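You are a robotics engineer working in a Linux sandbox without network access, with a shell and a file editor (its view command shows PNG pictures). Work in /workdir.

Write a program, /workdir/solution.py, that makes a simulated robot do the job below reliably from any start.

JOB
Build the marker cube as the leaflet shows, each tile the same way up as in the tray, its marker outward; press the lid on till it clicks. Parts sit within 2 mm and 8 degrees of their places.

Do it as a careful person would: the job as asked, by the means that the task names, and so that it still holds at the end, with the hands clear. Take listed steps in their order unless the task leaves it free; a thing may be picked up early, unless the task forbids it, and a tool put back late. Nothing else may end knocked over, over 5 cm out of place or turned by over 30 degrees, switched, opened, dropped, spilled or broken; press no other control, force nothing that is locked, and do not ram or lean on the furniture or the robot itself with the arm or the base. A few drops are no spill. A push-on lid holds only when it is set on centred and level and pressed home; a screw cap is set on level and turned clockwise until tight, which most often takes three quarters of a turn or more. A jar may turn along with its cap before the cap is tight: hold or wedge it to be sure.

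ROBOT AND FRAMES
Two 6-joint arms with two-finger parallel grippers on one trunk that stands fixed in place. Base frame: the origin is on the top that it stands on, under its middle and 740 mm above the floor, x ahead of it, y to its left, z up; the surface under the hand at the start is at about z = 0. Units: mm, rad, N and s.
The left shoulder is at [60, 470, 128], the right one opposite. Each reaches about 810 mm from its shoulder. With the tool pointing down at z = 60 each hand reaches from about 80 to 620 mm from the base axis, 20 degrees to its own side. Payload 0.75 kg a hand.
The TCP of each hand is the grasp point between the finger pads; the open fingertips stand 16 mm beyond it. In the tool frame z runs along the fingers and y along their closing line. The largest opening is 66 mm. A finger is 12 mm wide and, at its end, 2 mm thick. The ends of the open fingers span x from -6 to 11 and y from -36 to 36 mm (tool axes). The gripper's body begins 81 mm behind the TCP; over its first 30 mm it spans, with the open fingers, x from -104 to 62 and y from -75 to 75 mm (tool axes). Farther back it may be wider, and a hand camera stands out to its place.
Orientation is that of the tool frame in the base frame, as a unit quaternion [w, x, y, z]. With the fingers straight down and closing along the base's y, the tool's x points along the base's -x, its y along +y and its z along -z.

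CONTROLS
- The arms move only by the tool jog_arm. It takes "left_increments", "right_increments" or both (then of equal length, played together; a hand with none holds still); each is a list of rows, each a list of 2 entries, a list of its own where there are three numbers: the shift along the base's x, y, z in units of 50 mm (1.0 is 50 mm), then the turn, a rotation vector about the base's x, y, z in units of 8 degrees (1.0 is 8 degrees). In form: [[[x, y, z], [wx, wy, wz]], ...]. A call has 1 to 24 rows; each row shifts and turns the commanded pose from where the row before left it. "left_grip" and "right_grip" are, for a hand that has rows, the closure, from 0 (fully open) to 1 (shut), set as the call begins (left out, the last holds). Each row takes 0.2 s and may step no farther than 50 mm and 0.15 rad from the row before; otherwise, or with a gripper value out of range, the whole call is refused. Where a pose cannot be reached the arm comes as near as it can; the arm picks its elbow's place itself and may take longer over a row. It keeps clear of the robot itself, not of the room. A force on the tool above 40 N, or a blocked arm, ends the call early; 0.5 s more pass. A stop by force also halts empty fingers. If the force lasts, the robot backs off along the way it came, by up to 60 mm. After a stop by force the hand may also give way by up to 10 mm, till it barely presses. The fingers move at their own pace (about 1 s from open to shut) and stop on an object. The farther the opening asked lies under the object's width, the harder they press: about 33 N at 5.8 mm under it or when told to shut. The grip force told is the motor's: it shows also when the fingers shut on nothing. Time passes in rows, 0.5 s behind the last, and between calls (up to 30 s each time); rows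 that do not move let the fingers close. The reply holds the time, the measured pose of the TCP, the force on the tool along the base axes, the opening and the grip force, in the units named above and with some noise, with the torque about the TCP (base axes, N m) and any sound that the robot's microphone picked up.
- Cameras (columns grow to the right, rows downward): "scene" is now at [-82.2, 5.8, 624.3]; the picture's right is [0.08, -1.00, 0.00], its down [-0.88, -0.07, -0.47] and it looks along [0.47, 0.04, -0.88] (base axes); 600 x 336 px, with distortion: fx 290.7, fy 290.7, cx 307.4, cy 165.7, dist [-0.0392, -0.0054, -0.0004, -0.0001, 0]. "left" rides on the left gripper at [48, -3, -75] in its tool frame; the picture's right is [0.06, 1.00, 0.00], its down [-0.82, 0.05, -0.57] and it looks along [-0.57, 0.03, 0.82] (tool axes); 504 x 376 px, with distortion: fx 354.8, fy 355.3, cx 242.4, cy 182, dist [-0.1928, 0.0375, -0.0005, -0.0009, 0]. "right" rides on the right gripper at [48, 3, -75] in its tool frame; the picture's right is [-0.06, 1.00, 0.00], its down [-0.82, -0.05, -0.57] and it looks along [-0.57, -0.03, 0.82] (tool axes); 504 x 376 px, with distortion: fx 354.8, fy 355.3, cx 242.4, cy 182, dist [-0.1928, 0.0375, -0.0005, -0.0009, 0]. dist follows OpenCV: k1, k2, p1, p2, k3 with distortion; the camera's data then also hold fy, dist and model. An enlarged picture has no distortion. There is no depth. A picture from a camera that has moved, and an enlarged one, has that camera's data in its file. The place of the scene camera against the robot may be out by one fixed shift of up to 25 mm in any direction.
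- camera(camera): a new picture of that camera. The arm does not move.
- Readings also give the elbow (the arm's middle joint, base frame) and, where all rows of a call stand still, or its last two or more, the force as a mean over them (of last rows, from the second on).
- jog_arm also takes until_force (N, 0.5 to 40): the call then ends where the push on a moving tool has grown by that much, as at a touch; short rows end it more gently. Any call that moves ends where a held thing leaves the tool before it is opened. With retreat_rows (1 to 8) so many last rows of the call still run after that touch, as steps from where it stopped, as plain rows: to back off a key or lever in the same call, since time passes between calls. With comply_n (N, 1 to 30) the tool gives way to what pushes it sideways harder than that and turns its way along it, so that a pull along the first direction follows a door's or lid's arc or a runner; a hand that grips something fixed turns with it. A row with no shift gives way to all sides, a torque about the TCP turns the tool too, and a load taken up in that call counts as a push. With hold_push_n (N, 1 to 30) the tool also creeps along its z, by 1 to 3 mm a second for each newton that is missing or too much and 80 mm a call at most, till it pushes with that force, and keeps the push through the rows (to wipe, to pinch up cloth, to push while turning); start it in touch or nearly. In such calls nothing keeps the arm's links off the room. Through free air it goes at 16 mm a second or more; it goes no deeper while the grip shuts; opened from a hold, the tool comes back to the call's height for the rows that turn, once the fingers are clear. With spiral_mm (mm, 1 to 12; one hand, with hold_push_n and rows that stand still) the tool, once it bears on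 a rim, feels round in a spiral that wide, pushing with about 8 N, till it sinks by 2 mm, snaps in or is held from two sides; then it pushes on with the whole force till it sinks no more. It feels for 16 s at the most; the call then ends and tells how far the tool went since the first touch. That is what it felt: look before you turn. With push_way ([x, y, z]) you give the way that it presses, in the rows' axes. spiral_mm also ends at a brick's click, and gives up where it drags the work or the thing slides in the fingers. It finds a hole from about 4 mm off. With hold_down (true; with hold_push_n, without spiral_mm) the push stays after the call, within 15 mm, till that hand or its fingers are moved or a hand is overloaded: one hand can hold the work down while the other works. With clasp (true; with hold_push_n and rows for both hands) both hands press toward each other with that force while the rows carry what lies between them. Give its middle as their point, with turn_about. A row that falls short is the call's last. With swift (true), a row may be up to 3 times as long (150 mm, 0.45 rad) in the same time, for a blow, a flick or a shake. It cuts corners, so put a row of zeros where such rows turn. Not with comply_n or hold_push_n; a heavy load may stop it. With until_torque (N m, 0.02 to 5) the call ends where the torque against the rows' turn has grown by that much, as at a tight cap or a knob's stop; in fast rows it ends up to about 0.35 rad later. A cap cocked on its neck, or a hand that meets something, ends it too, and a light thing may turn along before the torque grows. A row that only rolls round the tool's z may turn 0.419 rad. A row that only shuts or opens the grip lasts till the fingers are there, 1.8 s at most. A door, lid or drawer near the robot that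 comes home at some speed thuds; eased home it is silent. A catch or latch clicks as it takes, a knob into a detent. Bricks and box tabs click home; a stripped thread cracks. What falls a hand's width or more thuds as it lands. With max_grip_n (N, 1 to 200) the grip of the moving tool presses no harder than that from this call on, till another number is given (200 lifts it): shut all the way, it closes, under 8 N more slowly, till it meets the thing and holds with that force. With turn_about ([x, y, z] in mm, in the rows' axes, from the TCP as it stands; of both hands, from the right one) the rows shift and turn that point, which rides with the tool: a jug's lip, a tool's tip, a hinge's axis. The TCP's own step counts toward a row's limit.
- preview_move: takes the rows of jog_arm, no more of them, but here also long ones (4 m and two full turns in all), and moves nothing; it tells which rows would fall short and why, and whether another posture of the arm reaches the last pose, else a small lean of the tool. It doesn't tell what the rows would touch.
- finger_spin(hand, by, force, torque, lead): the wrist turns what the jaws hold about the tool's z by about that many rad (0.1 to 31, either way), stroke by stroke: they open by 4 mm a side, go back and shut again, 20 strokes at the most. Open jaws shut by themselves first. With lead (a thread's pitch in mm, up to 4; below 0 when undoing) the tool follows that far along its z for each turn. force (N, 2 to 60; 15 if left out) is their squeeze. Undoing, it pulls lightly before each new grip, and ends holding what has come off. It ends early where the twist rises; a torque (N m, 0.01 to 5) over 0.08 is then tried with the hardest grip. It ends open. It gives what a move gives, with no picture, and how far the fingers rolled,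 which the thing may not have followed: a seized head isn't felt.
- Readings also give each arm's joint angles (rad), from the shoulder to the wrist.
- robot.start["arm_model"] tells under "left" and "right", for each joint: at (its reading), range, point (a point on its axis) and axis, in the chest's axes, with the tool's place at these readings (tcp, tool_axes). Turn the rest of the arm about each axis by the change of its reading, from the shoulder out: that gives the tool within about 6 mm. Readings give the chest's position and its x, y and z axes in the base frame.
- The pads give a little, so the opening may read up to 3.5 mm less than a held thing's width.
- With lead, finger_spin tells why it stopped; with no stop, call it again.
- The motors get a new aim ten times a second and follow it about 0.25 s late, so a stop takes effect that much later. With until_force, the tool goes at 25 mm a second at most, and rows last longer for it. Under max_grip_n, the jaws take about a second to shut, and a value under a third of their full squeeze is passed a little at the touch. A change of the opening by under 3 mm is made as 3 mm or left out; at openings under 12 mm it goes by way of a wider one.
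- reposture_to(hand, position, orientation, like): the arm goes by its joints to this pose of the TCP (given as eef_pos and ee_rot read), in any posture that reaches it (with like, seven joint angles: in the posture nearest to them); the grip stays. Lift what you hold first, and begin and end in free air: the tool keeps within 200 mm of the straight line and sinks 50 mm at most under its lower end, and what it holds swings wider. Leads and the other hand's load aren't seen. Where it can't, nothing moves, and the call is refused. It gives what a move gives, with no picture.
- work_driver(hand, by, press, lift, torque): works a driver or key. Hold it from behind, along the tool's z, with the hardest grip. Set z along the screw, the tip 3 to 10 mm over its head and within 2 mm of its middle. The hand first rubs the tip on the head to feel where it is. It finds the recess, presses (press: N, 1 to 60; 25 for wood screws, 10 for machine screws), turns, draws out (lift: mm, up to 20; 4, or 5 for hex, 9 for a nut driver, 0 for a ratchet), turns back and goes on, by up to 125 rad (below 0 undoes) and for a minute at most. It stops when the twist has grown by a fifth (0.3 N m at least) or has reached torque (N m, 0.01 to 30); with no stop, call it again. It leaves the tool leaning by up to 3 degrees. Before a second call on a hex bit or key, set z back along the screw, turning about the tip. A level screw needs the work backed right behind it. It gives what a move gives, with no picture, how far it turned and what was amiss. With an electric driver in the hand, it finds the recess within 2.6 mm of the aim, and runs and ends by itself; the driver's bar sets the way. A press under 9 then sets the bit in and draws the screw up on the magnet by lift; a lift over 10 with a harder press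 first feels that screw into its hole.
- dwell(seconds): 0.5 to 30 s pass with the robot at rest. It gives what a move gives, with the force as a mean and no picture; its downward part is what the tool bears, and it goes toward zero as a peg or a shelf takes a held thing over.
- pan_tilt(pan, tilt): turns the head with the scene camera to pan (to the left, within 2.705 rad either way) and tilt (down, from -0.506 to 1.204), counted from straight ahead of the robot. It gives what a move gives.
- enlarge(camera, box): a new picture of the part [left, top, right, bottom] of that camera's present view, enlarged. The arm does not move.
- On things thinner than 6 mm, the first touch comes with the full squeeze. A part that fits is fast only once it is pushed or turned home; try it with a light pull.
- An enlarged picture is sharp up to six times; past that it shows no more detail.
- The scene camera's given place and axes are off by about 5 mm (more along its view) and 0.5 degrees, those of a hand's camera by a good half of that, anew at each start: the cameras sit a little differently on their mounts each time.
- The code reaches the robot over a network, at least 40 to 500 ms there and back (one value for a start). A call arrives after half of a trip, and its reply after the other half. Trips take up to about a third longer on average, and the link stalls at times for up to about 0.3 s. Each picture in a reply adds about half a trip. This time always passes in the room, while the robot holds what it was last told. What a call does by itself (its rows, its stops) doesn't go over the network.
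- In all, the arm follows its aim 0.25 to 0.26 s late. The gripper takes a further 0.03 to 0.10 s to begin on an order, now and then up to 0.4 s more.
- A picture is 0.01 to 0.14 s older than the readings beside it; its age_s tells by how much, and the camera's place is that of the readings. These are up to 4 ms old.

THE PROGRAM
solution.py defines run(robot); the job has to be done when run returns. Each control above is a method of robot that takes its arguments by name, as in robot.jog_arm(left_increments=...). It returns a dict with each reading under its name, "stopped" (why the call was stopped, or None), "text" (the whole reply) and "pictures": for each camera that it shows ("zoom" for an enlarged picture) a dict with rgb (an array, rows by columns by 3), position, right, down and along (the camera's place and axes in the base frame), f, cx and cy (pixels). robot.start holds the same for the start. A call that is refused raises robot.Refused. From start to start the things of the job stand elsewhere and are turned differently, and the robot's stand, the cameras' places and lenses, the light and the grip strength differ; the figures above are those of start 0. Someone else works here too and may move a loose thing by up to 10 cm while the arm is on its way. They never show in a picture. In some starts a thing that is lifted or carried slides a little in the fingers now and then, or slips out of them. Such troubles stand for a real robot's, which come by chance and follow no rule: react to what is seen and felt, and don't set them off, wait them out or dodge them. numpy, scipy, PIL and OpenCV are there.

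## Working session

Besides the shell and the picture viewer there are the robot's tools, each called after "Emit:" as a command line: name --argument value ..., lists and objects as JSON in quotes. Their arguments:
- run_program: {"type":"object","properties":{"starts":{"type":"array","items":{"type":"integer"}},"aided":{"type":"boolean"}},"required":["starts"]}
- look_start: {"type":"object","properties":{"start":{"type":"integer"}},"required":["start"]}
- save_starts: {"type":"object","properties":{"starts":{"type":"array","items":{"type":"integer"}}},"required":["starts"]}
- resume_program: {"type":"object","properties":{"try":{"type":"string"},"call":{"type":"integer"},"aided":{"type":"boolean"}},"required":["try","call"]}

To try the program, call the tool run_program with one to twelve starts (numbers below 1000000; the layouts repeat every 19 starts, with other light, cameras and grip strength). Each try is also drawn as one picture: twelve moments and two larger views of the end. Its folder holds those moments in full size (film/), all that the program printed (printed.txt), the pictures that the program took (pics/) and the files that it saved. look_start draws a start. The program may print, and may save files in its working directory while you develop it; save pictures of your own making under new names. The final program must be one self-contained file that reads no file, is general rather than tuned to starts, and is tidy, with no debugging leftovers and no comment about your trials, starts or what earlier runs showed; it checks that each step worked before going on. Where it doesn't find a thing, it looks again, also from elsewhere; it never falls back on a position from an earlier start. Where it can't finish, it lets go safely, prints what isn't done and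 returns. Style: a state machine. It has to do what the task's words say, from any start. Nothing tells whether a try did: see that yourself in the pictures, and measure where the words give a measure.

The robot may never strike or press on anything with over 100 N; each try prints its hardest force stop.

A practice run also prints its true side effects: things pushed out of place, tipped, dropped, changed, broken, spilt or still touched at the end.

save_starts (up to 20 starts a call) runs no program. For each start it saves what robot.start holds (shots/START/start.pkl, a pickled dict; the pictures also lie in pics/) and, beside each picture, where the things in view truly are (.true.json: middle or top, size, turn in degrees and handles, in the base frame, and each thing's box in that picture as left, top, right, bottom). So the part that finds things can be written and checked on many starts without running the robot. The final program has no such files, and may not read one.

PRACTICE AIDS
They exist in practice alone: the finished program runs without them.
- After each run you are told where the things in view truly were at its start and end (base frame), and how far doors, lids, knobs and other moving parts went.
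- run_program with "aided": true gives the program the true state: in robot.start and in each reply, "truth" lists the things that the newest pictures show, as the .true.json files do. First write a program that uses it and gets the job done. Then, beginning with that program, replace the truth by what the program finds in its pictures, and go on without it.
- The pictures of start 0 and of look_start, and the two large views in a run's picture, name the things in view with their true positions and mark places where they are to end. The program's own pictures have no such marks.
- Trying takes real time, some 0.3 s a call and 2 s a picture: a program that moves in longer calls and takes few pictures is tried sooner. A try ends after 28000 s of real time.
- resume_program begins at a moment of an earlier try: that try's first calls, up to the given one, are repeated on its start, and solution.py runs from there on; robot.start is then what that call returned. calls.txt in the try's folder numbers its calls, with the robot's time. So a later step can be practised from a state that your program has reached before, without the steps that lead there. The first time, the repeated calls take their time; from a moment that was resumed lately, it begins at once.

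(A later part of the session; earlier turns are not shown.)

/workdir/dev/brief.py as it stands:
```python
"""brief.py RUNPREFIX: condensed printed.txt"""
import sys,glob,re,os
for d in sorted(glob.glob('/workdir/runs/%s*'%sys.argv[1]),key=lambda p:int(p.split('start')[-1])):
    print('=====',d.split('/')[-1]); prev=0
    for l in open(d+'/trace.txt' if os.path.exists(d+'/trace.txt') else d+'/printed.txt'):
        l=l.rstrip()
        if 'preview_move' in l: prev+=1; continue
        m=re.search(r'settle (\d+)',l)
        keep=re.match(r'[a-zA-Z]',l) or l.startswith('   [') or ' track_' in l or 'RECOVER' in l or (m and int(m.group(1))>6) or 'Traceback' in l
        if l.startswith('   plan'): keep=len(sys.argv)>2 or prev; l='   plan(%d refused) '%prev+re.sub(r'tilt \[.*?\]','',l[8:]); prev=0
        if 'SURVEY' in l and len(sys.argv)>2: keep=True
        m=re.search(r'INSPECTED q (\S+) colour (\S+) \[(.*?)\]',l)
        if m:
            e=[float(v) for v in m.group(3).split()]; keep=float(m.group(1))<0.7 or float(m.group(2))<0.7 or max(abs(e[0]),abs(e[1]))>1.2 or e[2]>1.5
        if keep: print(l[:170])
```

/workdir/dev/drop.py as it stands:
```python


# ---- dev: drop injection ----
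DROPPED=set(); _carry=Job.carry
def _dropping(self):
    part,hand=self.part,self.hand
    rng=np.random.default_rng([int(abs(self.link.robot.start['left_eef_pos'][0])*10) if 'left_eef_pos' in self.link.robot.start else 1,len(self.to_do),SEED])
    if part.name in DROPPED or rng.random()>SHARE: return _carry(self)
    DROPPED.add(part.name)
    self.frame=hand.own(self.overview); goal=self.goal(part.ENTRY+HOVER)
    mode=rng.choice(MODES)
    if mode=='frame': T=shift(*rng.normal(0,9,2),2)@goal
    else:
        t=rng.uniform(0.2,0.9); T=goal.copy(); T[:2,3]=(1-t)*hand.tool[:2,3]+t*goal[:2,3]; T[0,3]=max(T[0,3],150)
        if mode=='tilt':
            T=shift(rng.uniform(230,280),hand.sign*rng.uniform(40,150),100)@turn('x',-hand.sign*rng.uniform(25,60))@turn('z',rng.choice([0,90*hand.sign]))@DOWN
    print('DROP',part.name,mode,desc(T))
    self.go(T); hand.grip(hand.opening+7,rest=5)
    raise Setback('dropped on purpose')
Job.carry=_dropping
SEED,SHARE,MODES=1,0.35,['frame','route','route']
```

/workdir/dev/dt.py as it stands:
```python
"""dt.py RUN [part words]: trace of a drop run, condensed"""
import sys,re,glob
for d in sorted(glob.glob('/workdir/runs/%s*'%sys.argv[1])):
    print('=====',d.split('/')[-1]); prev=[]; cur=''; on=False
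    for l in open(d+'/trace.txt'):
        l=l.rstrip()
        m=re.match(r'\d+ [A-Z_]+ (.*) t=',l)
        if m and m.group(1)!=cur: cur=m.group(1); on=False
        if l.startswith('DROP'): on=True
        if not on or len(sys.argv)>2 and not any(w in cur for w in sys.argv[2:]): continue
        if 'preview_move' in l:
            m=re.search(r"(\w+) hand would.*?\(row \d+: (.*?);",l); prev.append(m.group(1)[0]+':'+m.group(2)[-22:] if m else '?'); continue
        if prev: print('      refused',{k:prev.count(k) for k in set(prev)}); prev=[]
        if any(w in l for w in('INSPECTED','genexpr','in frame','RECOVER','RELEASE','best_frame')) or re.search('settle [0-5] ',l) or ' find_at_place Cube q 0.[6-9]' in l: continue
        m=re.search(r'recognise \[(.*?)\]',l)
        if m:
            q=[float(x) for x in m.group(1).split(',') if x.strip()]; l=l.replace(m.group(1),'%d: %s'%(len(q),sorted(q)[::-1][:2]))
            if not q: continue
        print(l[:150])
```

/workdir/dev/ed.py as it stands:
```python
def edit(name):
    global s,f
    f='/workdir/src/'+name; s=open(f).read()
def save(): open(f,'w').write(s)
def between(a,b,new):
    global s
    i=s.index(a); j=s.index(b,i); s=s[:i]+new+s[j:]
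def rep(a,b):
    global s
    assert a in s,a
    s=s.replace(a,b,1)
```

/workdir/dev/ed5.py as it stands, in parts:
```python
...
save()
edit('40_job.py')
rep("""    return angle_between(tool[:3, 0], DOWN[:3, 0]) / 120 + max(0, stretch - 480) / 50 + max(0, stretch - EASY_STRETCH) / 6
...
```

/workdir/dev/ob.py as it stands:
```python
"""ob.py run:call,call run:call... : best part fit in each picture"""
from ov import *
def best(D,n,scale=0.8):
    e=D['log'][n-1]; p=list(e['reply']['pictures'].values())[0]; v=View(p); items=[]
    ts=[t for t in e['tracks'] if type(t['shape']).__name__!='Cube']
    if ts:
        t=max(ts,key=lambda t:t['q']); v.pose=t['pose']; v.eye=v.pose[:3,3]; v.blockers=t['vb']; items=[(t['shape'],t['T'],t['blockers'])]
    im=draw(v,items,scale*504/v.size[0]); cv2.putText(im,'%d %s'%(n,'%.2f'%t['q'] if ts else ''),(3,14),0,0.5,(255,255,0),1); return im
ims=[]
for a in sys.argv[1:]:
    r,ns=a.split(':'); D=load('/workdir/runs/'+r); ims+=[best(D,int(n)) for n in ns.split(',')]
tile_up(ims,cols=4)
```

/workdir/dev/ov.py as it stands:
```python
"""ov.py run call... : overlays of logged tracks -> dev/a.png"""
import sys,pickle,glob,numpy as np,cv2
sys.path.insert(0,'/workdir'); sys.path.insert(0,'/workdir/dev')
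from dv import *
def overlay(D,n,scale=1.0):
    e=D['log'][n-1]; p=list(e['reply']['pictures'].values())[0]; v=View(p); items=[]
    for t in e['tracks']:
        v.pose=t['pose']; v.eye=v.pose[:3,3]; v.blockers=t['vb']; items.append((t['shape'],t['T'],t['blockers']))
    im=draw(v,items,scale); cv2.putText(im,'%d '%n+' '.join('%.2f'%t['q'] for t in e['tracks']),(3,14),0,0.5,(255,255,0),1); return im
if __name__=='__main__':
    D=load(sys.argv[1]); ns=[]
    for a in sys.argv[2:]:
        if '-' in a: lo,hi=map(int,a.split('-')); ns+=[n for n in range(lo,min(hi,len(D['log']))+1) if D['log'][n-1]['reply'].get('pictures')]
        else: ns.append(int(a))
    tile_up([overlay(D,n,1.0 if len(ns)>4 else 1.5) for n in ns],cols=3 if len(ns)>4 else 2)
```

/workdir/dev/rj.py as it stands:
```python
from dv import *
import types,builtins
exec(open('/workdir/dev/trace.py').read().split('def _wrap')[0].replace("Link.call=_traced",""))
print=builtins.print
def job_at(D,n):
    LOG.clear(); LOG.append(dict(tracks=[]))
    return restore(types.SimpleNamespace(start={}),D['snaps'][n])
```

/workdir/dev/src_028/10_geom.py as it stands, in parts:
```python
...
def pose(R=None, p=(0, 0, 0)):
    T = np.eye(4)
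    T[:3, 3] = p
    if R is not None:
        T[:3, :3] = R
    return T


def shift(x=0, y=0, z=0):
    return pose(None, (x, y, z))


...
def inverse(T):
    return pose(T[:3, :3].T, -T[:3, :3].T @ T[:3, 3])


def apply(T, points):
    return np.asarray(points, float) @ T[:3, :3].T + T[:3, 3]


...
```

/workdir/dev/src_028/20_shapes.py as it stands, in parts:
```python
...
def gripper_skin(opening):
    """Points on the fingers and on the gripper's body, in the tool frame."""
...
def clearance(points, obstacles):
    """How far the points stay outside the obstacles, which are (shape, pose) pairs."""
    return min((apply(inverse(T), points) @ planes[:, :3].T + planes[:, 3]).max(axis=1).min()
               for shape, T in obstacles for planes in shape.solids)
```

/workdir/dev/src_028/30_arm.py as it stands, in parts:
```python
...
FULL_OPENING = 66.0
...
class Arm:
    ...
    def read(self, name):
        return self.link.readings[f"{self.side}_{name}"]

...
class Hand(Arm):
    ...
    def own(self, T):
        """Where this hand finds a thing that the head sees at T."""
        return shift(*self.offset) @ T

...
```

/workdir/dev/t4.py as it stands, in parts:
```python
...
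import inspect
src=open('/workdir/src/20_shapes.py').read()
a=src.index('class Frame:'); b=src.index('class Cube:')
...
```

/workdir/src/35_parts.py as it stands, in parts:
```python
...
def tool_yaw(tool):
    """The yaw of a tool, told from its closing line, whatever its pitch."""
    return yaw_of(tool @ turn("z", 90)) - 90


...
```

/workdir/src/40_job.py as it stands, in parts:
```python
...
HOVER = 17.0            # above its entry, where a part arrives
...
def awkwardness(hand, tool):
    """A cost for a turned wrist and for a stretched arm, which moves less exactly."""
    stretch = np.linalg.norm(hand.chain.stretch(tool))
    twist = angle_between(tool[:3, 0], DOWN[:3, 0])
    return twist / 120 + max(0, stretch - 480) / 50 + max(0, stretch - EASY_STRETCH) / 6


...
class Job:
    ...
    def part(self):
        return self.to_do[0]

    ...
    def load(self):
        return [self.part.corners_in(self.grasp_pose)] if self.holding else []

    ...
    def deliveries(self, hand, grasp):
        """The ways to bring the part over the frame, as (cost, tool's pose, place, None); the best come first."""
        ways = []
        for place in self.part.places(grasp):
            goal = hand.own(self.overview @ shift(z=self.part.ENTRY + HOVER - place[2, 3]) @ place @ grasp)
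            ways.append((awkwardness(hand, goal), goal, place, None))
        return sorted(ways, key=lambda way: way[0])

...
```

```bash
cd /workdir; rm -rf dev/src_032; cp -r src dev/src_032; python dev/brief.py 032 | grep -v "heard: snap\|cube is built\|settle [7-9] " | cut -c1-150 | head -90; grep -l leant runs/032*/trace.txt; grep -h "CARRY" runs/032*/trace.txt | wc -l
```

```text
===== 032_start82
===== 032_start83
   settle 10 left [-0.14  0.6   4.63]
approach: the lid is not where it was
237 RECOVER lid t=395
      272 INSPECTED q 0.62 colour 1.00 [ 0.13  0.16 -2.88] yaw -0.3 tilt [2.9 0.3]
      272 INSPECTED q 0.65 colour 1.00 [ 0.49 -0.15 -1.23] yaw 0.3 tilt [-0.8  1.2]
      272 INSPECTED q 0.24 colour 0.75 [-0.15  0.01  3.13] yaw -0.2 tilt [0.2 2.7]
===== 032_start84
      13 track_frame Cube q 0.02 [194.2   50.62  -6.45] yaw -77.1 tilt [-0.  0.]
sight_frame: the frame is not where it was
13 RECOVER brass ballast t=22
   settle 12 left [-0.13 -0.16  2.75]
      263 INSPECTED q 1.00 colour 1.00 [-0.23 -0.21  1.97] yaw 0.0 tilt [0.  0.1]
===== 032_start85
approach: the rubber damper is not where it was
44 RECOVER rubber damper t=64
      69 track_load Ring q 0.70 [130.5   17.59  31.11] yaw -26.4 tilt [-0.9 -2.8]
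===== 032_start86
      231 INSPECTED q 1.00 colour 1.00 [0.58 0.61 1.64] yaw 0.2 tilt [-0.5  0.6]
===== 032_start87
      13 track_frame Cube q 0.22 [223.41  -3.09  -5.16] yaw -75.6 tilt [-0.1 -2.1]
sight_frame: the frame is not where it was
13 RECOVER brass ballast t=18
      66 track_load Ring q 0.68 [296.17 -45.12  46.17] yaw 103.2 tilt [0.8 0.4]
      66 track_frame Cube q 0.65 [297.01 -46.51   0.67] yaw -76.5 tilt [-0.2 -0.5]
      246 track_frame Cube q 0.69 [294.98 -44.74   1.22] yaw -77.5 tilt [ 1.  -0.2]
===== 032_start88
   settle 12 left [-0.03  0.04  5.83]
===== 032_start89
   settle 12 left [-0.37 -1.05  1.3 ]
approach: the lid is not where it was
235 RECOVER lid t=287
===== 032_start90
      13 track_frame Cube q 0.10 [94.55  0.31  2.61] yaw -78.2 tilt [0.  0.3]
sight_frame: the frame is not where it was
13 RECOVER brass ballast t=24
   [33 jog_arm] stopped in row 5 (left hand): the held thing left the tool; the commanded pose is now the measured one ['stopped in row 5 (left hand):
carry: stopped in row 5 (left hand): the held thing left the tool; the commanded pose is now the measured one
33 RECOVER brass ballast t=63
      38 INSPECTED q 0.00 colour 0.00 [ 0.  0. -0.] yaw 0.0 tilt [0. 0.]
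      38 INSPECTED q 0.00 colour 0.00 [-0. -0.  3.] yaw -0.0 tilt [-0.  0.]
      38 INSPECTED q 0.01 colour 0.00 [-0.   -0.    6.66] yaw -0.0 tilt [-0.   0.1]
      38 INSPECTED q 0.01 colour 0.00 [-0.   -0.    9.34] yaw -0.0 tilt [-0.  0.]
      38 INSPECTED q 0.00 colour 0.00 [ 0. -0. 12.] yaw -0.0 tilt [0. 0.]
      38 INSPECTED q 0.01 colour 0.00 [ 0.    0.   14.71] yaw -0.0 tilt [ 0. -0.]
      38 INSPECTED q 0.00 colour 0.00 [ 0. -0. 18.] yaw 0.0 tilt [0. 0.]
      38 INSPECTED q 0.04 colour 0.00 [ 0.    0.   21.92] yaw -0.0 tilt [-0.  0.]
      38 INSPECTED q 0.05 colour 0.00 [-0.   -0.   22.61] yaw -0.0 tilt [ 0. -0.]
      38 INSPECTED q 0.04 colour 0.00 [-0.   -0.   26.67] yaw -0.0 tilt [-0.1 -0. ]
      38 INSPECTED q 0.03 colour 0.00 [ 0.01 -0.   26.79] yaw 0.0 tilt [-0.1 -0.1]
      38 INSPECTED q 0.02 colour 0.00 [ 0.   -0.   32.65] yaw 0.0 tilt [-0. -0.]
      38 INSPECTED q 0.03 colour 0.00 [ 0.    0.   37.82] yaw 0.0 tilt [0. 0.]
inspect: the brass ballast is not at its place
38 RECOVER brass ballast t=74
      256 track_frame Cube q 0.68 [ 94.43 -45.7    0.23] yaw -78.4 tilt [ 0.  -0.4]
      276 INSPECTED q 0.68 colour 1.00 [ 0.12 -0.22 -2.05] yaw -0.3 tilt [-0.3  0.8]
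      276 INSPECTED q 0.67 colour 1.00 [ 0.12 -0.22 -2.05] yaw -0.3 tilt [-0.4  0.8]
      276 INSPECTED q 0.68 colour 1.00 [ 0.12 -0.23 -2.04] yaw -0.3 tilt [-0.3  0.8]
===== 032_start91
   settle 11 left [0.03 0.89 5.43]
===== 032_start92
   settle 11 left [-0.11  0.4   2.52]
===== 032_start93
      13 track_frame Cube q 0.10 [164.68  14.94   0.68] yaw -73.0 tilt [-0.2  0.4]
sight_frame: the frame is not where it was
13 RECOVER brass ballast t=18
   settle 11 left [-0.22  0.5   3.29]
      249 track_frame Cube q 0.66 [242.76 -30.31  -2.48] yaw -74.5 tilt [0.2 0.2]
97
```

```bash
cd /workdir/dev; cat > t39.py <<'E'
"""least clearance of the grippers from the leaflet"""
from rj import *
from scipy.spatial.transform import Rotation as Ro
for d in [g for a in sys.argv[1:] for g in sorted(glob.glob('/workdir/runs/%s*'%a))]:
    D=load(d); ks=sorted(D['snaps']); job=job_at(D,ks[-1]); best=(1e9,)
    if not job.leaflet: print(d[-11:],'no leaflet'); continue
    for n,e in enumerate(D['log']):
        for s in('left','right'):
            r=e['last']; w,x,y,z=r[s+'_ee_rot']; T=pose(Ro.from_quat([x,y,z,w]).as_matrix(),r[s+'_eef_pos'])
            c=clearance(apply(T,gripper_skin(round(r[s+'_gripper_width']))),job.leaflet)
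            if c<best[0] and n>6: best=(round(c),n+1,s,T[:3,3].round(),round(tool_yaw(T)))
    print(d[-11:],best,'foot x %.0f'%job.leaflet[0][0].corners[:,0].min())
E
python t39.py 028 032 2>&1 | tail -30
```

```text
028_start70 (71, 60, 'left', array([198.,  34.,  39.]), 1) foot x 308
028_start71 (118, 78, 'left', array([153., 224.,  22.]), 3) foot x 327
028_start72 (42, 69, 'left', array([256.,  50.,  52.]), 7) foot x 322
028_start73 (68, 110, 'right', array([ 192., -146.,   45.]), 0) foot x 292
028_start74 (54, 149, 'right', array([ 192., -233.,   46.]), -1) foot x 278
028_start75 (110, 107, 'left', array([189., 240.,  22.]), -6) foot x 330
028_start76 (68, 167, 'right', array([ 190., -229.,   47.]), 2) foot x 295
028_start77 (103, 95, 'right', array([ 280., -330.,  226.]), 0) foot x 308
028_start78 (119, 157, 'right', array([ 197., -234.,   46.]), -2) foot x 359
028_start79 (110, 168, 'right', array([ 192., -234.,   47.]), -2) foot x 347
028_start80 (59, 182, 'right', array([ 268., -303.,  220.]), 14) foot x 232
028_start81 (74, 159, 'right', array([ 197., -183.,   50.]), 1) foot x 335
032_start82 (76, 104, 'right', array([ 185., -149.,   52.]), 0) foot x 300
032_start83 (61, 108, 'right', array([ 202., -159.,   50.]), -1) foot x 296
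032_start84 (90, 83, 'left', array([212., -50.,  40.]), 9) foot x 354
032_start85 (70, 86, 'left', array([198., 284.,  22.]), -5) foot x 310
032_start86 (82, 105, 'right', array([ 213., -157.,   47.]), 7) foot x 335
032_start87 (49, 42, 'right', array([302., -52.,  40.]), 13) foot x 384
032_start88 (104, 78, 'left', array([196., 238.,  23.]), -4) foot x 355
032_start89 (51, 248, 'left', array([201., 215.,  24.]), 2) foot x 295
032_start90 (116, 115, 'left', array([154., 222.,  23.]), -1) foot x 318
032_start91 (53, 64, 'left', array([220., -15.,  35.]), 10) foot x 307
032_start92 (69, 102, 'right', array([ 193., -145.,   47.]), 0) foot x 293
032_start93 (34, 74, 'left', array([257., -24.,  43.]), 15) foot x 286
```

```bash
cd /workdir/dev; cat > ed6.py <<'E'
exec(open('ed.py').read())
edit('20_shapes.py')
rep("""    return min((apply(inverse(T), points) @ planes[:, :3].T + planes[:, 3]).max(axis=1).min()
               for shape, T in obstacles for planes in shape.solids)""","""    return min(((apply(inverse(T), points) @ planes[:, :3].T + planes[:, 3]).max(axis=1).min()
                for shape, T in obstacles for planes in shape.solids), default=np.inf)""")
save()
edit('40_job.py')
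rep("""            goal = hand.own(self.overview @ shift(z=self.part.ENTRY + HOVER - place[2, 3]) @ place @ grasp)
            ways.append((awkwardness(hand, goal), goal, place, None))
""","""            seated = self.overview @ place @ grasp
            room = clearance(apply(seated, gripper_skin(FULL_OPENING)), self.leaflet)
            goal = hand.own(shift(z=self.part.ENTRY + HOVER - place[2, 3]) @ seated)
            ways.append((awkwardness(hand, goal) + max(0, 20 - room) / 5, goal, place, None))
""")
save()
E
python ed6.py; cd ..; sed -i 's/^SEED,SHARE,MODES=.*/SEED,SHARE,MODES=2,0.4,["frame","route","route"]/' dev/drop.py; dev/mk.sh drop
```

```text
(no output)
```

Emit:
run_program --starts '[9,10,11,12,13,14,15,16]'

```text
start 9: the program ran to its end; ended at 666 s after 400 calls; force stops 0; side effects: none; picture: runs/033_start9/film.png
truly, at the start (base frame, mm): cube frame middle [145.0, 28.0, 25.0], turned -117.0 degrees; brass ballast middle [133.0, 190.0, 11.0], turned 99.0 degrees; rubber damper middle [93.0, 282.0, 9.0], turned -90.0 degrees; motion sensor middle [185.0, 282.0, 9.0], turned -90.0 degrees; red marker tile middle [190.0, -98.0, 26.0], turned -90.0 degrees; green marker tile middle [100.0, -182.0, 26.0], turned -90.0 degrees; yellow marker tile middle [190.0, -182.0, 26.0], turned -90.0 degrees; orange marker tile middle [100.0, -98.0, 26.0], turned -90.0 degrees; cube lid middle [205.0, 194.0, 11.0], turned -19.0 degrees; marker cube leaflet middle [454.0, 64.0, 133.0], turned -70.0 degrees; marker tile tray middle [145.0, -140.0, 7.0], turned -90.0 degrees; cube core tray middle [145.0, 240.0, 6.0], turned -90.0 degrees
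truly, at the end (base frame, mm): cube frame middle [145.0, 27.0, 25.0], turned -116.0 degrees; red marker tile middle [123.0, 37.0, 28.0], turned -116.0 degrees; orange marker tile middle [155.0, 49.0, 28.0], turned 154.0 degrees; cube lid middle [145.0, 27.0, 50.0], turned -116.0 degrees; cube core tray middle [145.0, 240.0, 6.0], turned -90.0 degrees; marker tile tray middle [145.0, -139.0, 7.0], turned -90.0 degrees; marker cube leaflet middle [454.0, 64.0, 133.0], turned -70.0 degrees
carry: dropped on purpose
inspect: the motion sensor is not at its place
carry: dropped on purpose
inspect: the green tile is not at its place
carry: dropped on purpose
inspect: the yellow tile is not at its place
carry: dropped on purpose
inspect: the orange tile is not at its place
carry: dropped on purpose
the cube is built

start 10: the program ran to its end; ended at 243 s after 156 calls; force stops 0; side effects: none; picture: runs/033_start10/film.png
truly, at the start (base frame, mm): cube frame middle [192.0, -30.0, 25.0], turned -120.0 degrees; brass ballast middle [87.0, 52.0, 7.0], turned 18.0 degrees; rubber damper middle [98.0, 239.0, 9.0], turned -92.0 degrees; motion sensor middle [190.0, 235.0, 9.0], turned -92.0 degrees; red marker tile middle [208.0, -152.0, 26.0], turned -89.0 degrees; green marker tile middle [119.0, -237.0, 26.0], turned -89.0 degrees; yellow marker tile middle [209.0, -236.0, 26.0], turned -89.0 degrees; orange marker tile middle [118.0, -153.0, 26.0], turned -89.0 degrees; cube lid middle [156.0, 150.0, 11.0], turned 140.0 degrees; marker cube leaflet middle [427.0, 7.0, 133.0], turned -92.0 degrees; cube core tray middle [148.0, 195.0, 6.0], turned -92.0 degrees; marker tile tray middle [164.0, -194.0, 7.0], turned -89.0 degrees
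truly, at the end (base frame, mm): cube frame middle [192.0, -26.0, 25.0], turned -120.0 degrees; brass ballast middle [192.0, -25.0, 13.0], turned -11.0 degrees; rubber damper middle [192.0, -25.0, 25.0], turned -111.0 degrees; motion sensor middle [192.0, -25.0, 34.0], turned -122.0 degrees; red marker tile middle [165.0, -53.0, 24.0], turned -135.0 degrees; green marker tile middle [119.0, -237.0, 26.0], turned -89.0 degrees; yellow marker tile middle [209.0, -236.0, 26.0], turned -89.0 degrees; orange marker tile middle [118.0, -153.0, 26.0], turned -89.0 degrees; cube lid middle [156.0, 150.0, 11.0], turned 140.0 degrees; marker tile tray middle [164.0, -194.0, 7.0], turned -89.0 degrees; cube core tray middle [148.0, 195.0, 6.0], turned -92.0 degrees; marker cube leaflet middle [427.0, 7.0, 133.0], turned -92.0 degrees
carry: dropped on purpose
carry: dropped on purpose
plan: no hand can bring the red tile to its place
grasp: the fingers do not get to the red tile
plan: no hand can bring the red tile to its place
not fitted: red tile, green tile, yellow tile, orange tile, lid

start 11: the program ran to its end; ended at 214 s after 131 calls; force stops 0; side effects: none; picture: runs/033_start11/film.png
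truly, at the start (base frame, mm): cube frame middle [211.0, 3.0, 25.0], turned -75.0 degrees; brass ballast middle [90.0, -22.0, 7.0], turned 57.0 degrees; rubber damper middle [95.0, 238.0, 9.0], turned -92.0 degrees; motion sensor middle [187.0, 234.0, 9.0], turned -92.0 degrees; red marker tile middle [205.0, -141.0, 26.0], turned -89.0 degrees; green marker tile middle [116.0, -226.0, 26.0], turned -89.0 degrees; yellow marker tile middle [206.0, -225.0, 26.0], turned -89.0 degrees; orange marker tile middle [115.0, -142.0, 26.0], turned -89.0 degrees; cube lid middle [118.0, 135.0, 11.0], turned 88.0 degrees; marker cube leaflet middle [463.0, 28.0, 133.0], turned -93.0 degrees; marker tile tray middle [160.0, -184.0, 7.0], turned -89.0 degrees; cube core tray middle [145.0, 194.0, 6.0], turned -92.0 degrees
truly, at the end (base frame, mm): cube frame middle [214.0, 7.0, 25.0], turned -77.0 degrees; brass ballast middle [214.0, 8.0, 13.0], turned 86.0 degrees; rubber damper middle [128.0, -1.0, 13.0], turned 12.0 degrees; motion sensor middle [187.0, 234.0, 9.0], turned -92.0 degrees; red marker tile middle [205.0, -141.0, 26.0], turned -89.0 degrees; green marker tile middle [116.0, -226.0, 26.0], turned -89.0 degrees; yellow marker tile middle [206.0, -225.0, 26.0], turned -89.0 degrees; orange marker tile middle [115.0, -142.0, 26.0], turned -89.0 degrees; cube lid middle [118.0, 135.0, 11.0], turned 88.0 degrees; cube core tray middle [145.0, 194.0, 6.0], turned -92.0 degrees; marker tile tray middle [160.0, -184.0, 7.0], turned -89.0 degrees; marker cube leaflet middle [463.0, 28.0, 133.0], turned -93.0 degrees
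carry: dropped on purpose
carry: dropped on purpose
plan: no hand can bring the rubber damper to its place
release: the rubber damper sticks at the entry
release: the rubber damper sticks at the entry
plan: no hand can bring the rubber damper to its place
not fitted: rubber damper, motion sensor, red tile, green tile, yellow tile, orange tile, lid

start 12: the program ran to its end; ended at 85 s after 42 calls; force stops 0; side effects: none; picture: runs/033_start12/film.png
truly, at the start (base frame, mm): cube frame middle [185.0, -18.0, 25.0], turned -95.0 degrees; brass ballast middle [116.0, 26.0, 7.0], turned -99.0 degrees; rubber damper middle [96.0, 234.0, 9.0], turned -92.0 degrees; motion sensor middle [188.0, 231.0, 9.0], turned -92.0 degrees; red marker tile middle [190.0, -148.0, 26.0], turned -90.0 degrees; green marker tile middle [100.0, -232.0, 26.0], turned -90.0 degrees; yellow marker tile middle [190.0, -232.0, 26.0], turned -90.0 degrees; orange marker tile middle [100.0, -148.0, 26.0], turned -90.0 degrees; cube lid middle [185.0, 151.0, 11.0], turned -92.0 degrees; marker cube leaflet middle [451.0, 59.0, 133.0], turned -87.0 degrees; marker tile tray middle [145.0, -190.0, 7.0], turned -90.0 degrees; cube core tray middle [147.0, 190.0, 6.0], turned -92.0 degrees
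truly, at the end (base frame, mm): cube frame middle [185.0, -18.0, 25.0], turned -95.0 degrees; brass ballast middle [147.0, -21.0, 14.0], turned 68.0 degrees; rubber damper middle [96.0, 234.0, 9.0], turned -92.0 degrees; motion sensor middle [188.0, 231.0, 9.0], turned -92.0 degrees; red marker tile middle [190.0, -148.0, 26.0], turned -90.0 degrees; green marker tile middle [100.0, -232.0, 26.0], turned -90.0 degrees; yellow marker tile middle [190.0, -232.0, 26.0], turned -90.0 degrees; orange marker tile middle [100.0, -148.0, 26.0], turned -90.0 degrees; cube lid middle [185.0, 151.0, 11.0], turned -92.0 degrees; cube core tray middle [147.0, 190.0, 6.0], turned -92.0 degrees; marker tile tray middle [145.0, -190.0, 7.0], turned -90.0 degrees; marker cube leaflet middle [451.0, 59.0, 133.0], turned -87.0 degrees
carry: dropped on purpose
plan: no hand can bring the brass ballast to its place
plan: no hand can bring the brass ballast to its place
plan: no hand can bring the brass ballast to its place
not fitted: brass ballast, rubber damper, motion sensor, red tile, green tile, yellow tile, orange tile, lid

start 13: the program ran to its end; ended at 711 s after 411 calls; force stops 0; side effects: none; picture: runs/033_start13/film.png
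truly, at the start (base frame, mm): cube frame middle [200.0, 39.0, 25.0], turned -90.0 degrees; brass ballast middle [87.0, 44.0, 7.0], turned 4.0 degrees; rubber damper middle [101.0, 232.0, 9.0], turned -91.0 degrees; motion sensor middle [192.0, 230.0, 9.0], turned -91.0 degrees; red marker tile middle [191.0, -141.0, 26.0], turned -89.0 degrees; green marker tile middle [103.0, -226.0, 26.0], turned -89.0 degrees; yellow marker tile middle [193.0, -225.0, 26.0], turned -89.0 degrees; orange marker tile middle [101.0, -142.0, 26.0], turned -89.0 degrees; cube lid middle [191.0, 150.0, 11.0], turned -91.0 degrees; marker cube leaflet middle [395.0, -31.0, 133.0], turned -89.0 degrees; marker tile tray middle [147.0, -183.0, 7.0], turned -89.0 degrees; cube core tray middle [151.0, 189.0, 6.0], turned -91.0 degrees
truly, at the end (base frame, mm): cube frame middle [196.0, 37.0, 25.0], turned -93.0 degrees; brass ballast middle [196.0, 37.0, 13.0], turned 13.0 degrees; rubber damper middle [196.0, 37.0, 25.0], turned -140.0 degrees; motion sensor middle [196.0, 37.0, 34.0], turned 134.0 degrees; red marker tile middle [172.0, 38.0, 28.0], turned 87.0 degrees; green marker tile middle [195.0, 13.0, 28.0], turned -3.0 degrees; yellow marker tile middle [214.0, 37.0, 62.0], turned 87.0 degrees; orange marker tile middle [101.0, -143.0, 26.0], turned -89.0 degrees; cube lid middle [190.0, 151.0, 11.0], turned -91.0 degrees; marker tile tray middle [147.0, -184.0, 7.0], turned -89.0 degrees; cube core tray middle [151.0, 190.0, 6.0], turned -91.0 degrees; marker cube leaflet middle [395.0, -31.0, 133.0], turned -89.0 degrees
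carry: dropped on purpose
inspect: the rubber damper is not at its place
carry: dropped on purpose
carry: dropped on purpose
carry: dropped on purpose
inspect: the green tile is not at its place
carry: dropped on purpose
plan: no hand can bring the yellow tile to its place
plan: no hand can bring the yellow tile to its place
plan: no hand can bring the yellow tile to its place
not fitted: yellow tile, orange tile, lid

start 14: the program ran to its end; ended at 315 s after 176 calls; force stops 0; side effects: none; picture: runs/033_start14/film.png
truly, at the start (base frame, mm): cube frame middle [101.0, 8.0, 25.0], turned -78.0 degrees; brass ballast middle [64.0, 156.0, 11.0], turned 67.0 degrees; rubber damper middle [61.0, 226.0, 9.0], turned -89.0 degrees; motion sensor middle [153.0, 228.0, 9.0], turned -89.0 degrees; red marker tile middle [150.0, -150.0, 26.0], turned -88.0 degrees; green marker tile middle [63.0, -237.0, 26.0], turned -88.0 degrees; yellow marker tile middle [153.0, -234.0, 26.0], turned -88.0 degrees; orange marker tile middle [60.0, -153.0, 26.0], turned -88.0 degrees; cube lid middle [155.0, 148.0, 11.0], turned -89.0 degrees; marker cube leaflet middle [418.0, -47.0, 133.0], turned -87.0 degrees; cube core tray middle [114.0, 185.0, 6.0], turned -89.0 degrees; marker tile tray middle [106.0, -193.0, 7.0], turned -88.0 degrees
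truly, at the end (base frame, mm): cube frame middle [100.0, 12.0, 25.0], turned -78.0 degrees; brass ballast middle [100.0, 13.0, 13.0], turned 82.0 degrees; rubber damper middle [100.0, 12.0, 25.0], turned -77.0 degrees; motion sensor middle [100.0, 12.0, 34.0], turned -84.0 degrees; red marker tile middle [77.0, 8.0, 28.0], turned -78.0 degrees; green marker tile middle [63.0, -237.0, 26.0], turned -88.0 degrees; yellow marker tile middle [153.0, -234.0, 26.0], turned -88.0 degrees; orange marker tile middle [60.0, -153.0, 26.0], turned -88.0 degrees; cube lid middle [155.0, 148.0, 11.0], turned -89.0 degrees; cube core tray middle [114.0, 185.0, 6.0], turned -89.0 degrees; marker tile tray middle [106.0, -194.0, 7.0], turned -88.0 degrees; marker cube leaflet middle [418.0, -47.0, 133.0], turned -87.0 degrees
carry: dropped on purpose
not fitted: red tile, green tile, yellow tile, orange tile, lid

start 15: the program ran to its end; ended at 636 s after 389 calls; force stops 0; side effects: none; picture: runs/033_start15/film.png
truly, at the start (base frame, mm): cube frame middle [213.0, -20.0, 25.0], turned -78.0 degrees; brass ballast middle [65.0, 139.0, 11.0], turned -64.0 degrees; rubber damper middle [93.0, 232.0, 9.0], turned -90.0 degrees; motion sensor middle [185.0, 232.0, 9.0], turned -90.0 degrees; red marker tile middle [197.0, -145.0, 26.0], turned -90.0 degrees; green marker tile middle [108.0, -230.0, 26.0], turned -90.0 degrees; yellow marker tile middle [198.0, -229.0, 26.0], turned -90.0 degrees; orange marker tile middle [107.0, -146.0, 26.0], turned -90.0 degrees; cube lid middle [162.0, 142.0, 11.0], turned 99.0 degrees; marker cube leaflet middle [403.0, 5.0, 133.0], turned -88.0 degrees; marker tile tray middle [152.0, -187.0, 7.0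], turned -90.0 degrees; cube core tray middle [145.0, 190.0, 6.0], turned -90.0 degrees
truly, at the end (base frame, mm): cube frame middle [132.0, 16.0, 25.0], turned -76.0 degrees; brass ballast middle [132.0, 16.0, 13.0], turned 79.0 degrees; rubber damper middle [132.0, 16.0, 25.0], turned -28.0 degrees; motion sensor middle [131.0, 16.0, 34.0], turned -63.0 degrees; red marker tile middle [109.0, 10.0, 28.0], turned -76.0 degrees; yellow marker tile middle [155.0, 21.0, 28.0], turned 104.0 degrees; orange marker tile middle [126.0, 39.0, 28.0], turned -166.0 degrees; cube lid middle [132.0, 16.0, 50.0], turned -76.0 degrees; cube core tray middle [145.0, 190.0, 6.0], turned -90.0 degrees; marker tile tray middle [152.0, -189.0, 7.0], turned -89.0 degrees; marker cube leaflet middle [403.0, 5.0, 133.0], turned -88.0 degrees
sight_frame: the frame is not where it was
carry: dropped on purpose
inspect: the brass ballast is not at its place
approach: the brass ballast is not where it was
inspect: the brass ballast is not at its place
carry: dropped on purpose
inspect: the rubber damper is not at its place
carry: dropped on purpose
inspect: the yellow tile is not at its place
carry: dropped on purpose
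inspect: the lid is not at its place
the cube is built

start 16: the program ran to its end; ended at 682 s after 368 calls; force stops 0; side effects: none; picture: runs/033_start16/film.png
truly, at the start (base frame, mm): cube frame middle [204.0, -13.0, 25.0], turned -72.0 degrees; brass ballast middle [110.0, 22.0, 7.0], turned 60.0 degrees; rubber damper middle [93.0, 232.0, 9.0], turned -90.0 degrees; motion sensor middle [185.0, 232.0, 9.0], turned -90.0 degrees; red marker tile middle [190.0, -148.0, 26.0], turned -90.0 degrees; green marker tile middle [100.0, -232.0, 26.0], turned -90.0 degrees; yellow marker tile middle [190.0, -232.0, 26.0], turned -90.0 degrees; orange marker tile middle [100.0, -148.0, 26.0], turned -90.0 degrees; cube lid middle [206.0, 160.0, 11.0], turned -77.0 degrees; marker cube leaflet middle [442.0, 5.0, 133.0], turned -108.0 degrees; cube core tray middle [145.0, 190.0, 6.0], turned -90.0 degrees; marker tile tray middle [145.0, -190.0, 7.0], turned -90.0 degrees
truly, at the end (base frame, mm): cube frame middle [202.0, -13.0, 25.0], turned -71.0 degrees; brass ballast middle [202.0, -13.0, 13.0], turned 112.0 degrees; rubber damper middle [202.0, -13.0, 25.0], turned -61.0 degrees; red marker tile middle [180.0, -20.0, 28.0], turned -71.0 degrees; orange marker tile middle [194.0, 10.0, 28.0], turned -161.0 degrees; cube lid middle [202.0, -13.0, 50.0], turned -72.0 degrees; marker tile tray middle [145.0, -191.0, 7.0], turned -90.0 degrees; cube core tray middle [145.0, 190.0, 6.0], turned -90.0 degrees; marker cube leaflet middle [450.0, 5.0, 133.0], turned -107.0 degrees
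carry: dropped on purpose
inspect: the brass ballast is not at its place
carry: dropped on purpose
inspect: the green tile is not at its place
carry: dropped on purpose
carry: dropped on purpose
inspect: the orange tile is not at its place
the cube is built
```

```bash
cd /workdir; python dev/dt.py 033_start13 red yellow | cut -c1-140 | head -60; python dev/dt.py 033_start14 red | cut -c1-140 | head -60
```

```text
===== 033_start13
DROP red tile route [183.1 -76.4 110.9] yaw 180 up [ 0.01 -0.   -1.  ]
carry: dropped on purpose
245 INSPECT red tile t=430
      247 find_at_place Cube q 0.84 [194.9   36.41   0.39] yaw -90.1 tilt [-0.  0.]
      247 recognise [25: [1.0, 1.0]] [180.83 -20.27   1.93] yaw -89.1 tilt [ 0.3 -0.2]
247 PLAN red tile t=432
      refused {'l:uld meet the other arm': 1}
   plan right  source [194.06 -16.04   1.54] yaw -89.1 tilt [ 0.3 -0.2] tool yaw 1 tip [ 0.  0. 27.] place yaw -0 pitch 10
249 APPROACH red tile t=432
      251 recognise [1: [0.93]] [179.85 -21.2    0.21] yaw -89.3 tilt [0.1 0.4]
      253 approach Plate q 1.00 [180.   -21.13   0.36] yaw -89.1 tilt [ 0.1 -0. ]
253 GRASP red tile t=445
257 CARRY red tile t=451
259 ENGAGE red tile t=454
   settle 12 left [0.72 2.22 5.32]
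299 INSPECT red tile t=494
      301 find_at_place Cube q 0.88 [193.24  34.57   0.12] yaw -92.0 tilt [ 0.1 -0. ]
DROP yellow tile frame [205.9  27.8 114. ] yaw -3 up [ 0. -0. -1.]
carry: dropped on purpose
385 INSPECT yellow tile t=644
      387 find_at_place Cube q 0.74 [192.95  34.43   0.65] yaw -92.7 tilt [ 0.  -0.7]
      387 recognise [25: [1.0, 1.0]] [209.5  18.2  48.6] yaw 87 up [-0.75 -0.01  0.66]
387 PLAN yellow tile t=645
      refused {'l:uld meet the other arm': 3}
plan: no hand can bring the yellow tile to its place
392 INSPECT yellow tile t=660
      394 find_at_place Cube q 0.72 [192.79  34.39   0.7 ] yaw -92.6 tilt [ 0.1 -0.7]
      394 recognise [25: [1.0, 1.0]] [209.4  18.2  48.6] yaw 87 up [-0.75 -0.    0.66]
394 PLAN yellow tile t=661
      refused {'l:uld meet the other arm': 3}
plan: no hand can bring the yellow tile to its place
399 INSPECT yellow tile t=676
      401 find_at_place Cube q 0.75 [193.38  34.18   0.6 ] yaw -92.7 tilt [ 0.  -0.8]
      401 recognise [25: [1.0, 1.0]] [209.9  18.   48.6] yaw 87 up [-0.75 -0.01  0.66]
401 PLAN yellow tile t=677
      refused {'l:uld meet the other arm': 3}
plan: no hand can bring the yellow tile to its place
406 INSPECT yellow tile t=691
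      408 find_at_place Cube q 0.74 [193.    34.38   0.83] yaw -92.6 tilt [ 0.  -0.7]
      408 recognise [25: [1.0, 1.0]] [209.6  18.2  48.8] yaw 87 up [-0.75 -0.01  0.66]
408 FINISH yellow tile t=693
not fitted: yellow tile, orange tile, lid
===== 033_start14
DROP red tile frame [ 70.6  33.2 108.5] yaw -168 up [ 0. -0. -1.]
carry: dropped on purpose
115 INSPECT red tile t=202
      117 find_at_place Cube q 0.81 [87.43 15.36 -5.16] yaw -77.9 tilt [-0.  0.]
      117 recognise [25: [1.0, 1.0]] [65.63 32.05 45.28] yaw -78.3 tilt [ 0.  -0.3]
117 PLAN red tile t=204
      refused {'l:uld meet the other arm': 2}
   plan right  source [79.59 31.75 50.45] yaw -78.3 tilt [ 0.  -0.3] tool yaw 12 tip [ 0.  0. 27.] place yaw 12 pitch 0
120 APPROACH red tile t=204
      122 recognise [1: [1.0]] [65.27 31.64 44.95] yaw -78.4 tilt [-0.1  0.2]
      124 approach Plate q 1.00 [65.77 32.16 45.46] yaw -78.5 tilt [-0.  -0.3]
124 GRASP red tile t=220
128 CARRY red tile t=228
130 ENGAGE red tile t=230
138 INSPECT red tile t=242
      140 find_at_place Cube q 0.90 [87.12 15.52 -5.39] yaw -77.2 tilt [-0.2  0. ]
140 PRESS red tile t=245
148 INSPECT red tile t=260
      150 find_at_place Cube q 0.89 [86.7  15.5  -6.64] yaw -77.3 tilt [-0.3 -0. ]
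150 PRESS red tile t=263
156 INSPECT red tile t=276
      158 find_at_place Cube q 0.90 [86.96 16.04 -5.33] yaw -77.4 tilt [-0.2  0. ]
158 PRESS red tile t=278
164 INSPECT red tile t=291
      166 find_at_place Cube q 0.94 [86.9  16.5  -5.28] yaw -77.5 tilt [-0.2  0. ]
166 PRESS red tile t=293
172 INSPECT red tile t=306
      174 find_at_place Cube q 0.93 [86.89 16.92 -5.28] yaw -77.6 tilt [-0.2  0.1]
174 FINISH red tile t=308
not fitted: red tile, green tile, yellow tile, orange tile, lid
```

```bash
cd /workdir; sed -n '/^2[0-4][0-9] PLAN red/,/SURVEY green/p' runs/033_start13/trace.txt | grep -v "genexpr\|recognise\|INSPECTED q 0.[0-4]" | cut -c1-150 | head -48; sed -n '/^130 ENGAGE/,$p' runs/033_start14/trace.txt | grep "INSPECTED\|in frame\|genexpr" | cut -c1-130 | head -24; cd dev; python ob.py 033_start13:247,251,253,301 033_start14:140,150,158,174
```

```text
232 PLAN red tile t=410
   plan right  source [ 201.17 -141.69    4.  ] yaw -88.7 tilt [0.1 0.3] tool yaw 1 tip [ 0.  0. 27.] place yaw -0 pitch 0
233 APPROACH red tile t=410
      237 approach Plate q 0.99 [ 186.4  -142.74    4.67] yaw -88.3 tilt [-0.1 -0.4]
237 GRASP red tile t=417
   settle 1 left [ 0.16 -0.17  0.12]
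DROP red tile route [183.1 -76.4 110.9] yaw 180 up [ 0.01 -0.   -1.  ]
carry: dropped on purpose
243 RECOVER red tile t=427
245 INSPECT red tile t=430
      247 find_at_place Cube q 0.84 [194.9   36.41   0.39] yaw -90.1 tilt [-0.  0.]
247 PLAN red tile t=432
   [248 preview_move] None ['left hand would fall short: row 2, 3, 4, 5, 6, 7 (row 2: the arm would meet the other arm; short by 132.0 mm and 0.07 rad
   plan right  source [194.06 -16.04   1.54] yaw -89.1 tilt [ 0.3 -0.2] tool yaw 1 tip [ 0.  0. 27.] place yaw -0 pitch 10
249 APPROACH red tile t=432
      253 approach Plate q 1.00 [180.   -21.13   0.36] yaw -89.1 tilt [ 0.1 -0. ]
253 GRASP red tile t=445
   settle 1 left [1.   0.12 0.78]
257 CARRY red tile t=451
      259 best_frame [0.87] [193.02  35.02   0.45] yaw -93.3 tilt [0.1 0.3]
259 ENGAGE red tile t=454
   261 in frame [ 0.56  0.01 48.04] yaw 0.1 tilt [ 0.  -0.4] z 54.04 F [2.8, 4.5, 5.7] tip [ 0.09 -0.06 25.68]
   settle 12 left [0.72 2.22 5.32]
   275 in frame [-1.77  0.24 44.36] yaw 0.2 tilt [-0.1 -0.2] z 50.36 F [-3.9, -11.2, 5.2] tip [ 0.09 -0.07 25.7 ]
   277 in frame [ 0.38  0.19 44.1 ] yaw -0.6 tilt [ 0.1 -0.5] z 50.10 F [8.3, 25.4, 0.0] tip [ 0.1  -0.07 25.66]
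   settle 1 left [0.07 0.96 5.12]
   280 in frame [-0.86 -0.25 44.43] yaw -0.9 tilt [-0.  -0.3] z 50.43 F [-3.4, -10.2, 4.9] tip [ 0.09 -0.07 25.68]
   282 in frame [ 0.15 -0.31 45.78] yaw -0.2 tilt [ 0.1 -0.5] z 51.78 F [-0.3, -1.4, -7.9] tip [ 0.08 -0.08 25.73]
   settle 5 left [-0.01  0.31  3.47]
   289 in frame [ 1.11 -0.14 44.  ] yaw -0.0 tilt [-0.3 -1. ] z 50.00 F [-3.1, -10.7, 4.2] tip [ 0.09 -0.06 25.67]
   291 in frame [ 1.44 -0.24 45.59] yaw -0.0 tilt [-0.  -0.3] z 51.59 F [8.3, 26.3, 0.5] tip [ 0.09 -0.06 25.67]
   settle 3 left [0.18 0.3  4.02]
   296 in frame [-0.29 -0.1  40.99] yaw 0.1 tilt [-0.1 -0.5] z 46.99 F [-0.5, -1.4, 4.2] tip [ 0.09 -0.06 25.69]
296 RELEASE red tile t=490
   298 in frame [-0.04  0.22 20.13] yaw -0.4 tilt [-0.2 -0.4] z 26.13 F [1.2, 4.3, 7.8] tip [ 0.07 -0.1  25.82]
299 INSPECT red tile t=494
      301 find_at_place Cube q 0.88 [193.24  34.57   0.12] yaw -92.0 tilt [ 0.1 -0. ]
      301 INSPECTED q 1.00 colour 1.00 [-0.17  0.25  1.05] yaw 0.1 tilt [ 0.3 -0. ]
301 SURVEY green tile t=496
   132 in frame [-1.04  1.18 50.63] yaw 0.3 tilt [ 0.1 -0.2] z 56.63 F [0.5, 5.1, 6.0] tip [ 0.13 -0.35 24.87]
   135 in frame [ 0.49 -0.21 37.12] yaw 0.1 tilt [-0.2 -1.4] z 43.12 F [0.2, -2.7, 3.1] tip [ 0.13 -0.39 24.91]
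   137 in frame [-0.3   0.02 20.01] yaw -0.7 tilt [-0.1 -0.1] z 26.01 F [-0.3, 7.8, 10.2] tip [ 0.11 -0.41 24.99]
      140 INSPECTED q 0.97 colour 1.00 [0.08 0.12 2.29] yaw -0.1 tilt [ 0.3 -0.3]
      150 INSPECTED q 0.97 colour 1.00 [0.13 0.13 2.38] yaw -0.1 tilt [ 0.4 -0.4]
      158 INSPECTED q 0.84 colour 1.00 [0.21 0.19 2.22] yaw -0.1 tilt [ 0.4 -1. ]
      166 INSPECTED q 0.96 colour 1.00 [-0.03  0.16  3.36] yaw 0.0 tilt [0.4 0.1]
      174 INSPECTED q 0.94 colour 1.00 [-0.03  0.18  3.45] yaw -0.0 tilt [0.4 0.1]
```

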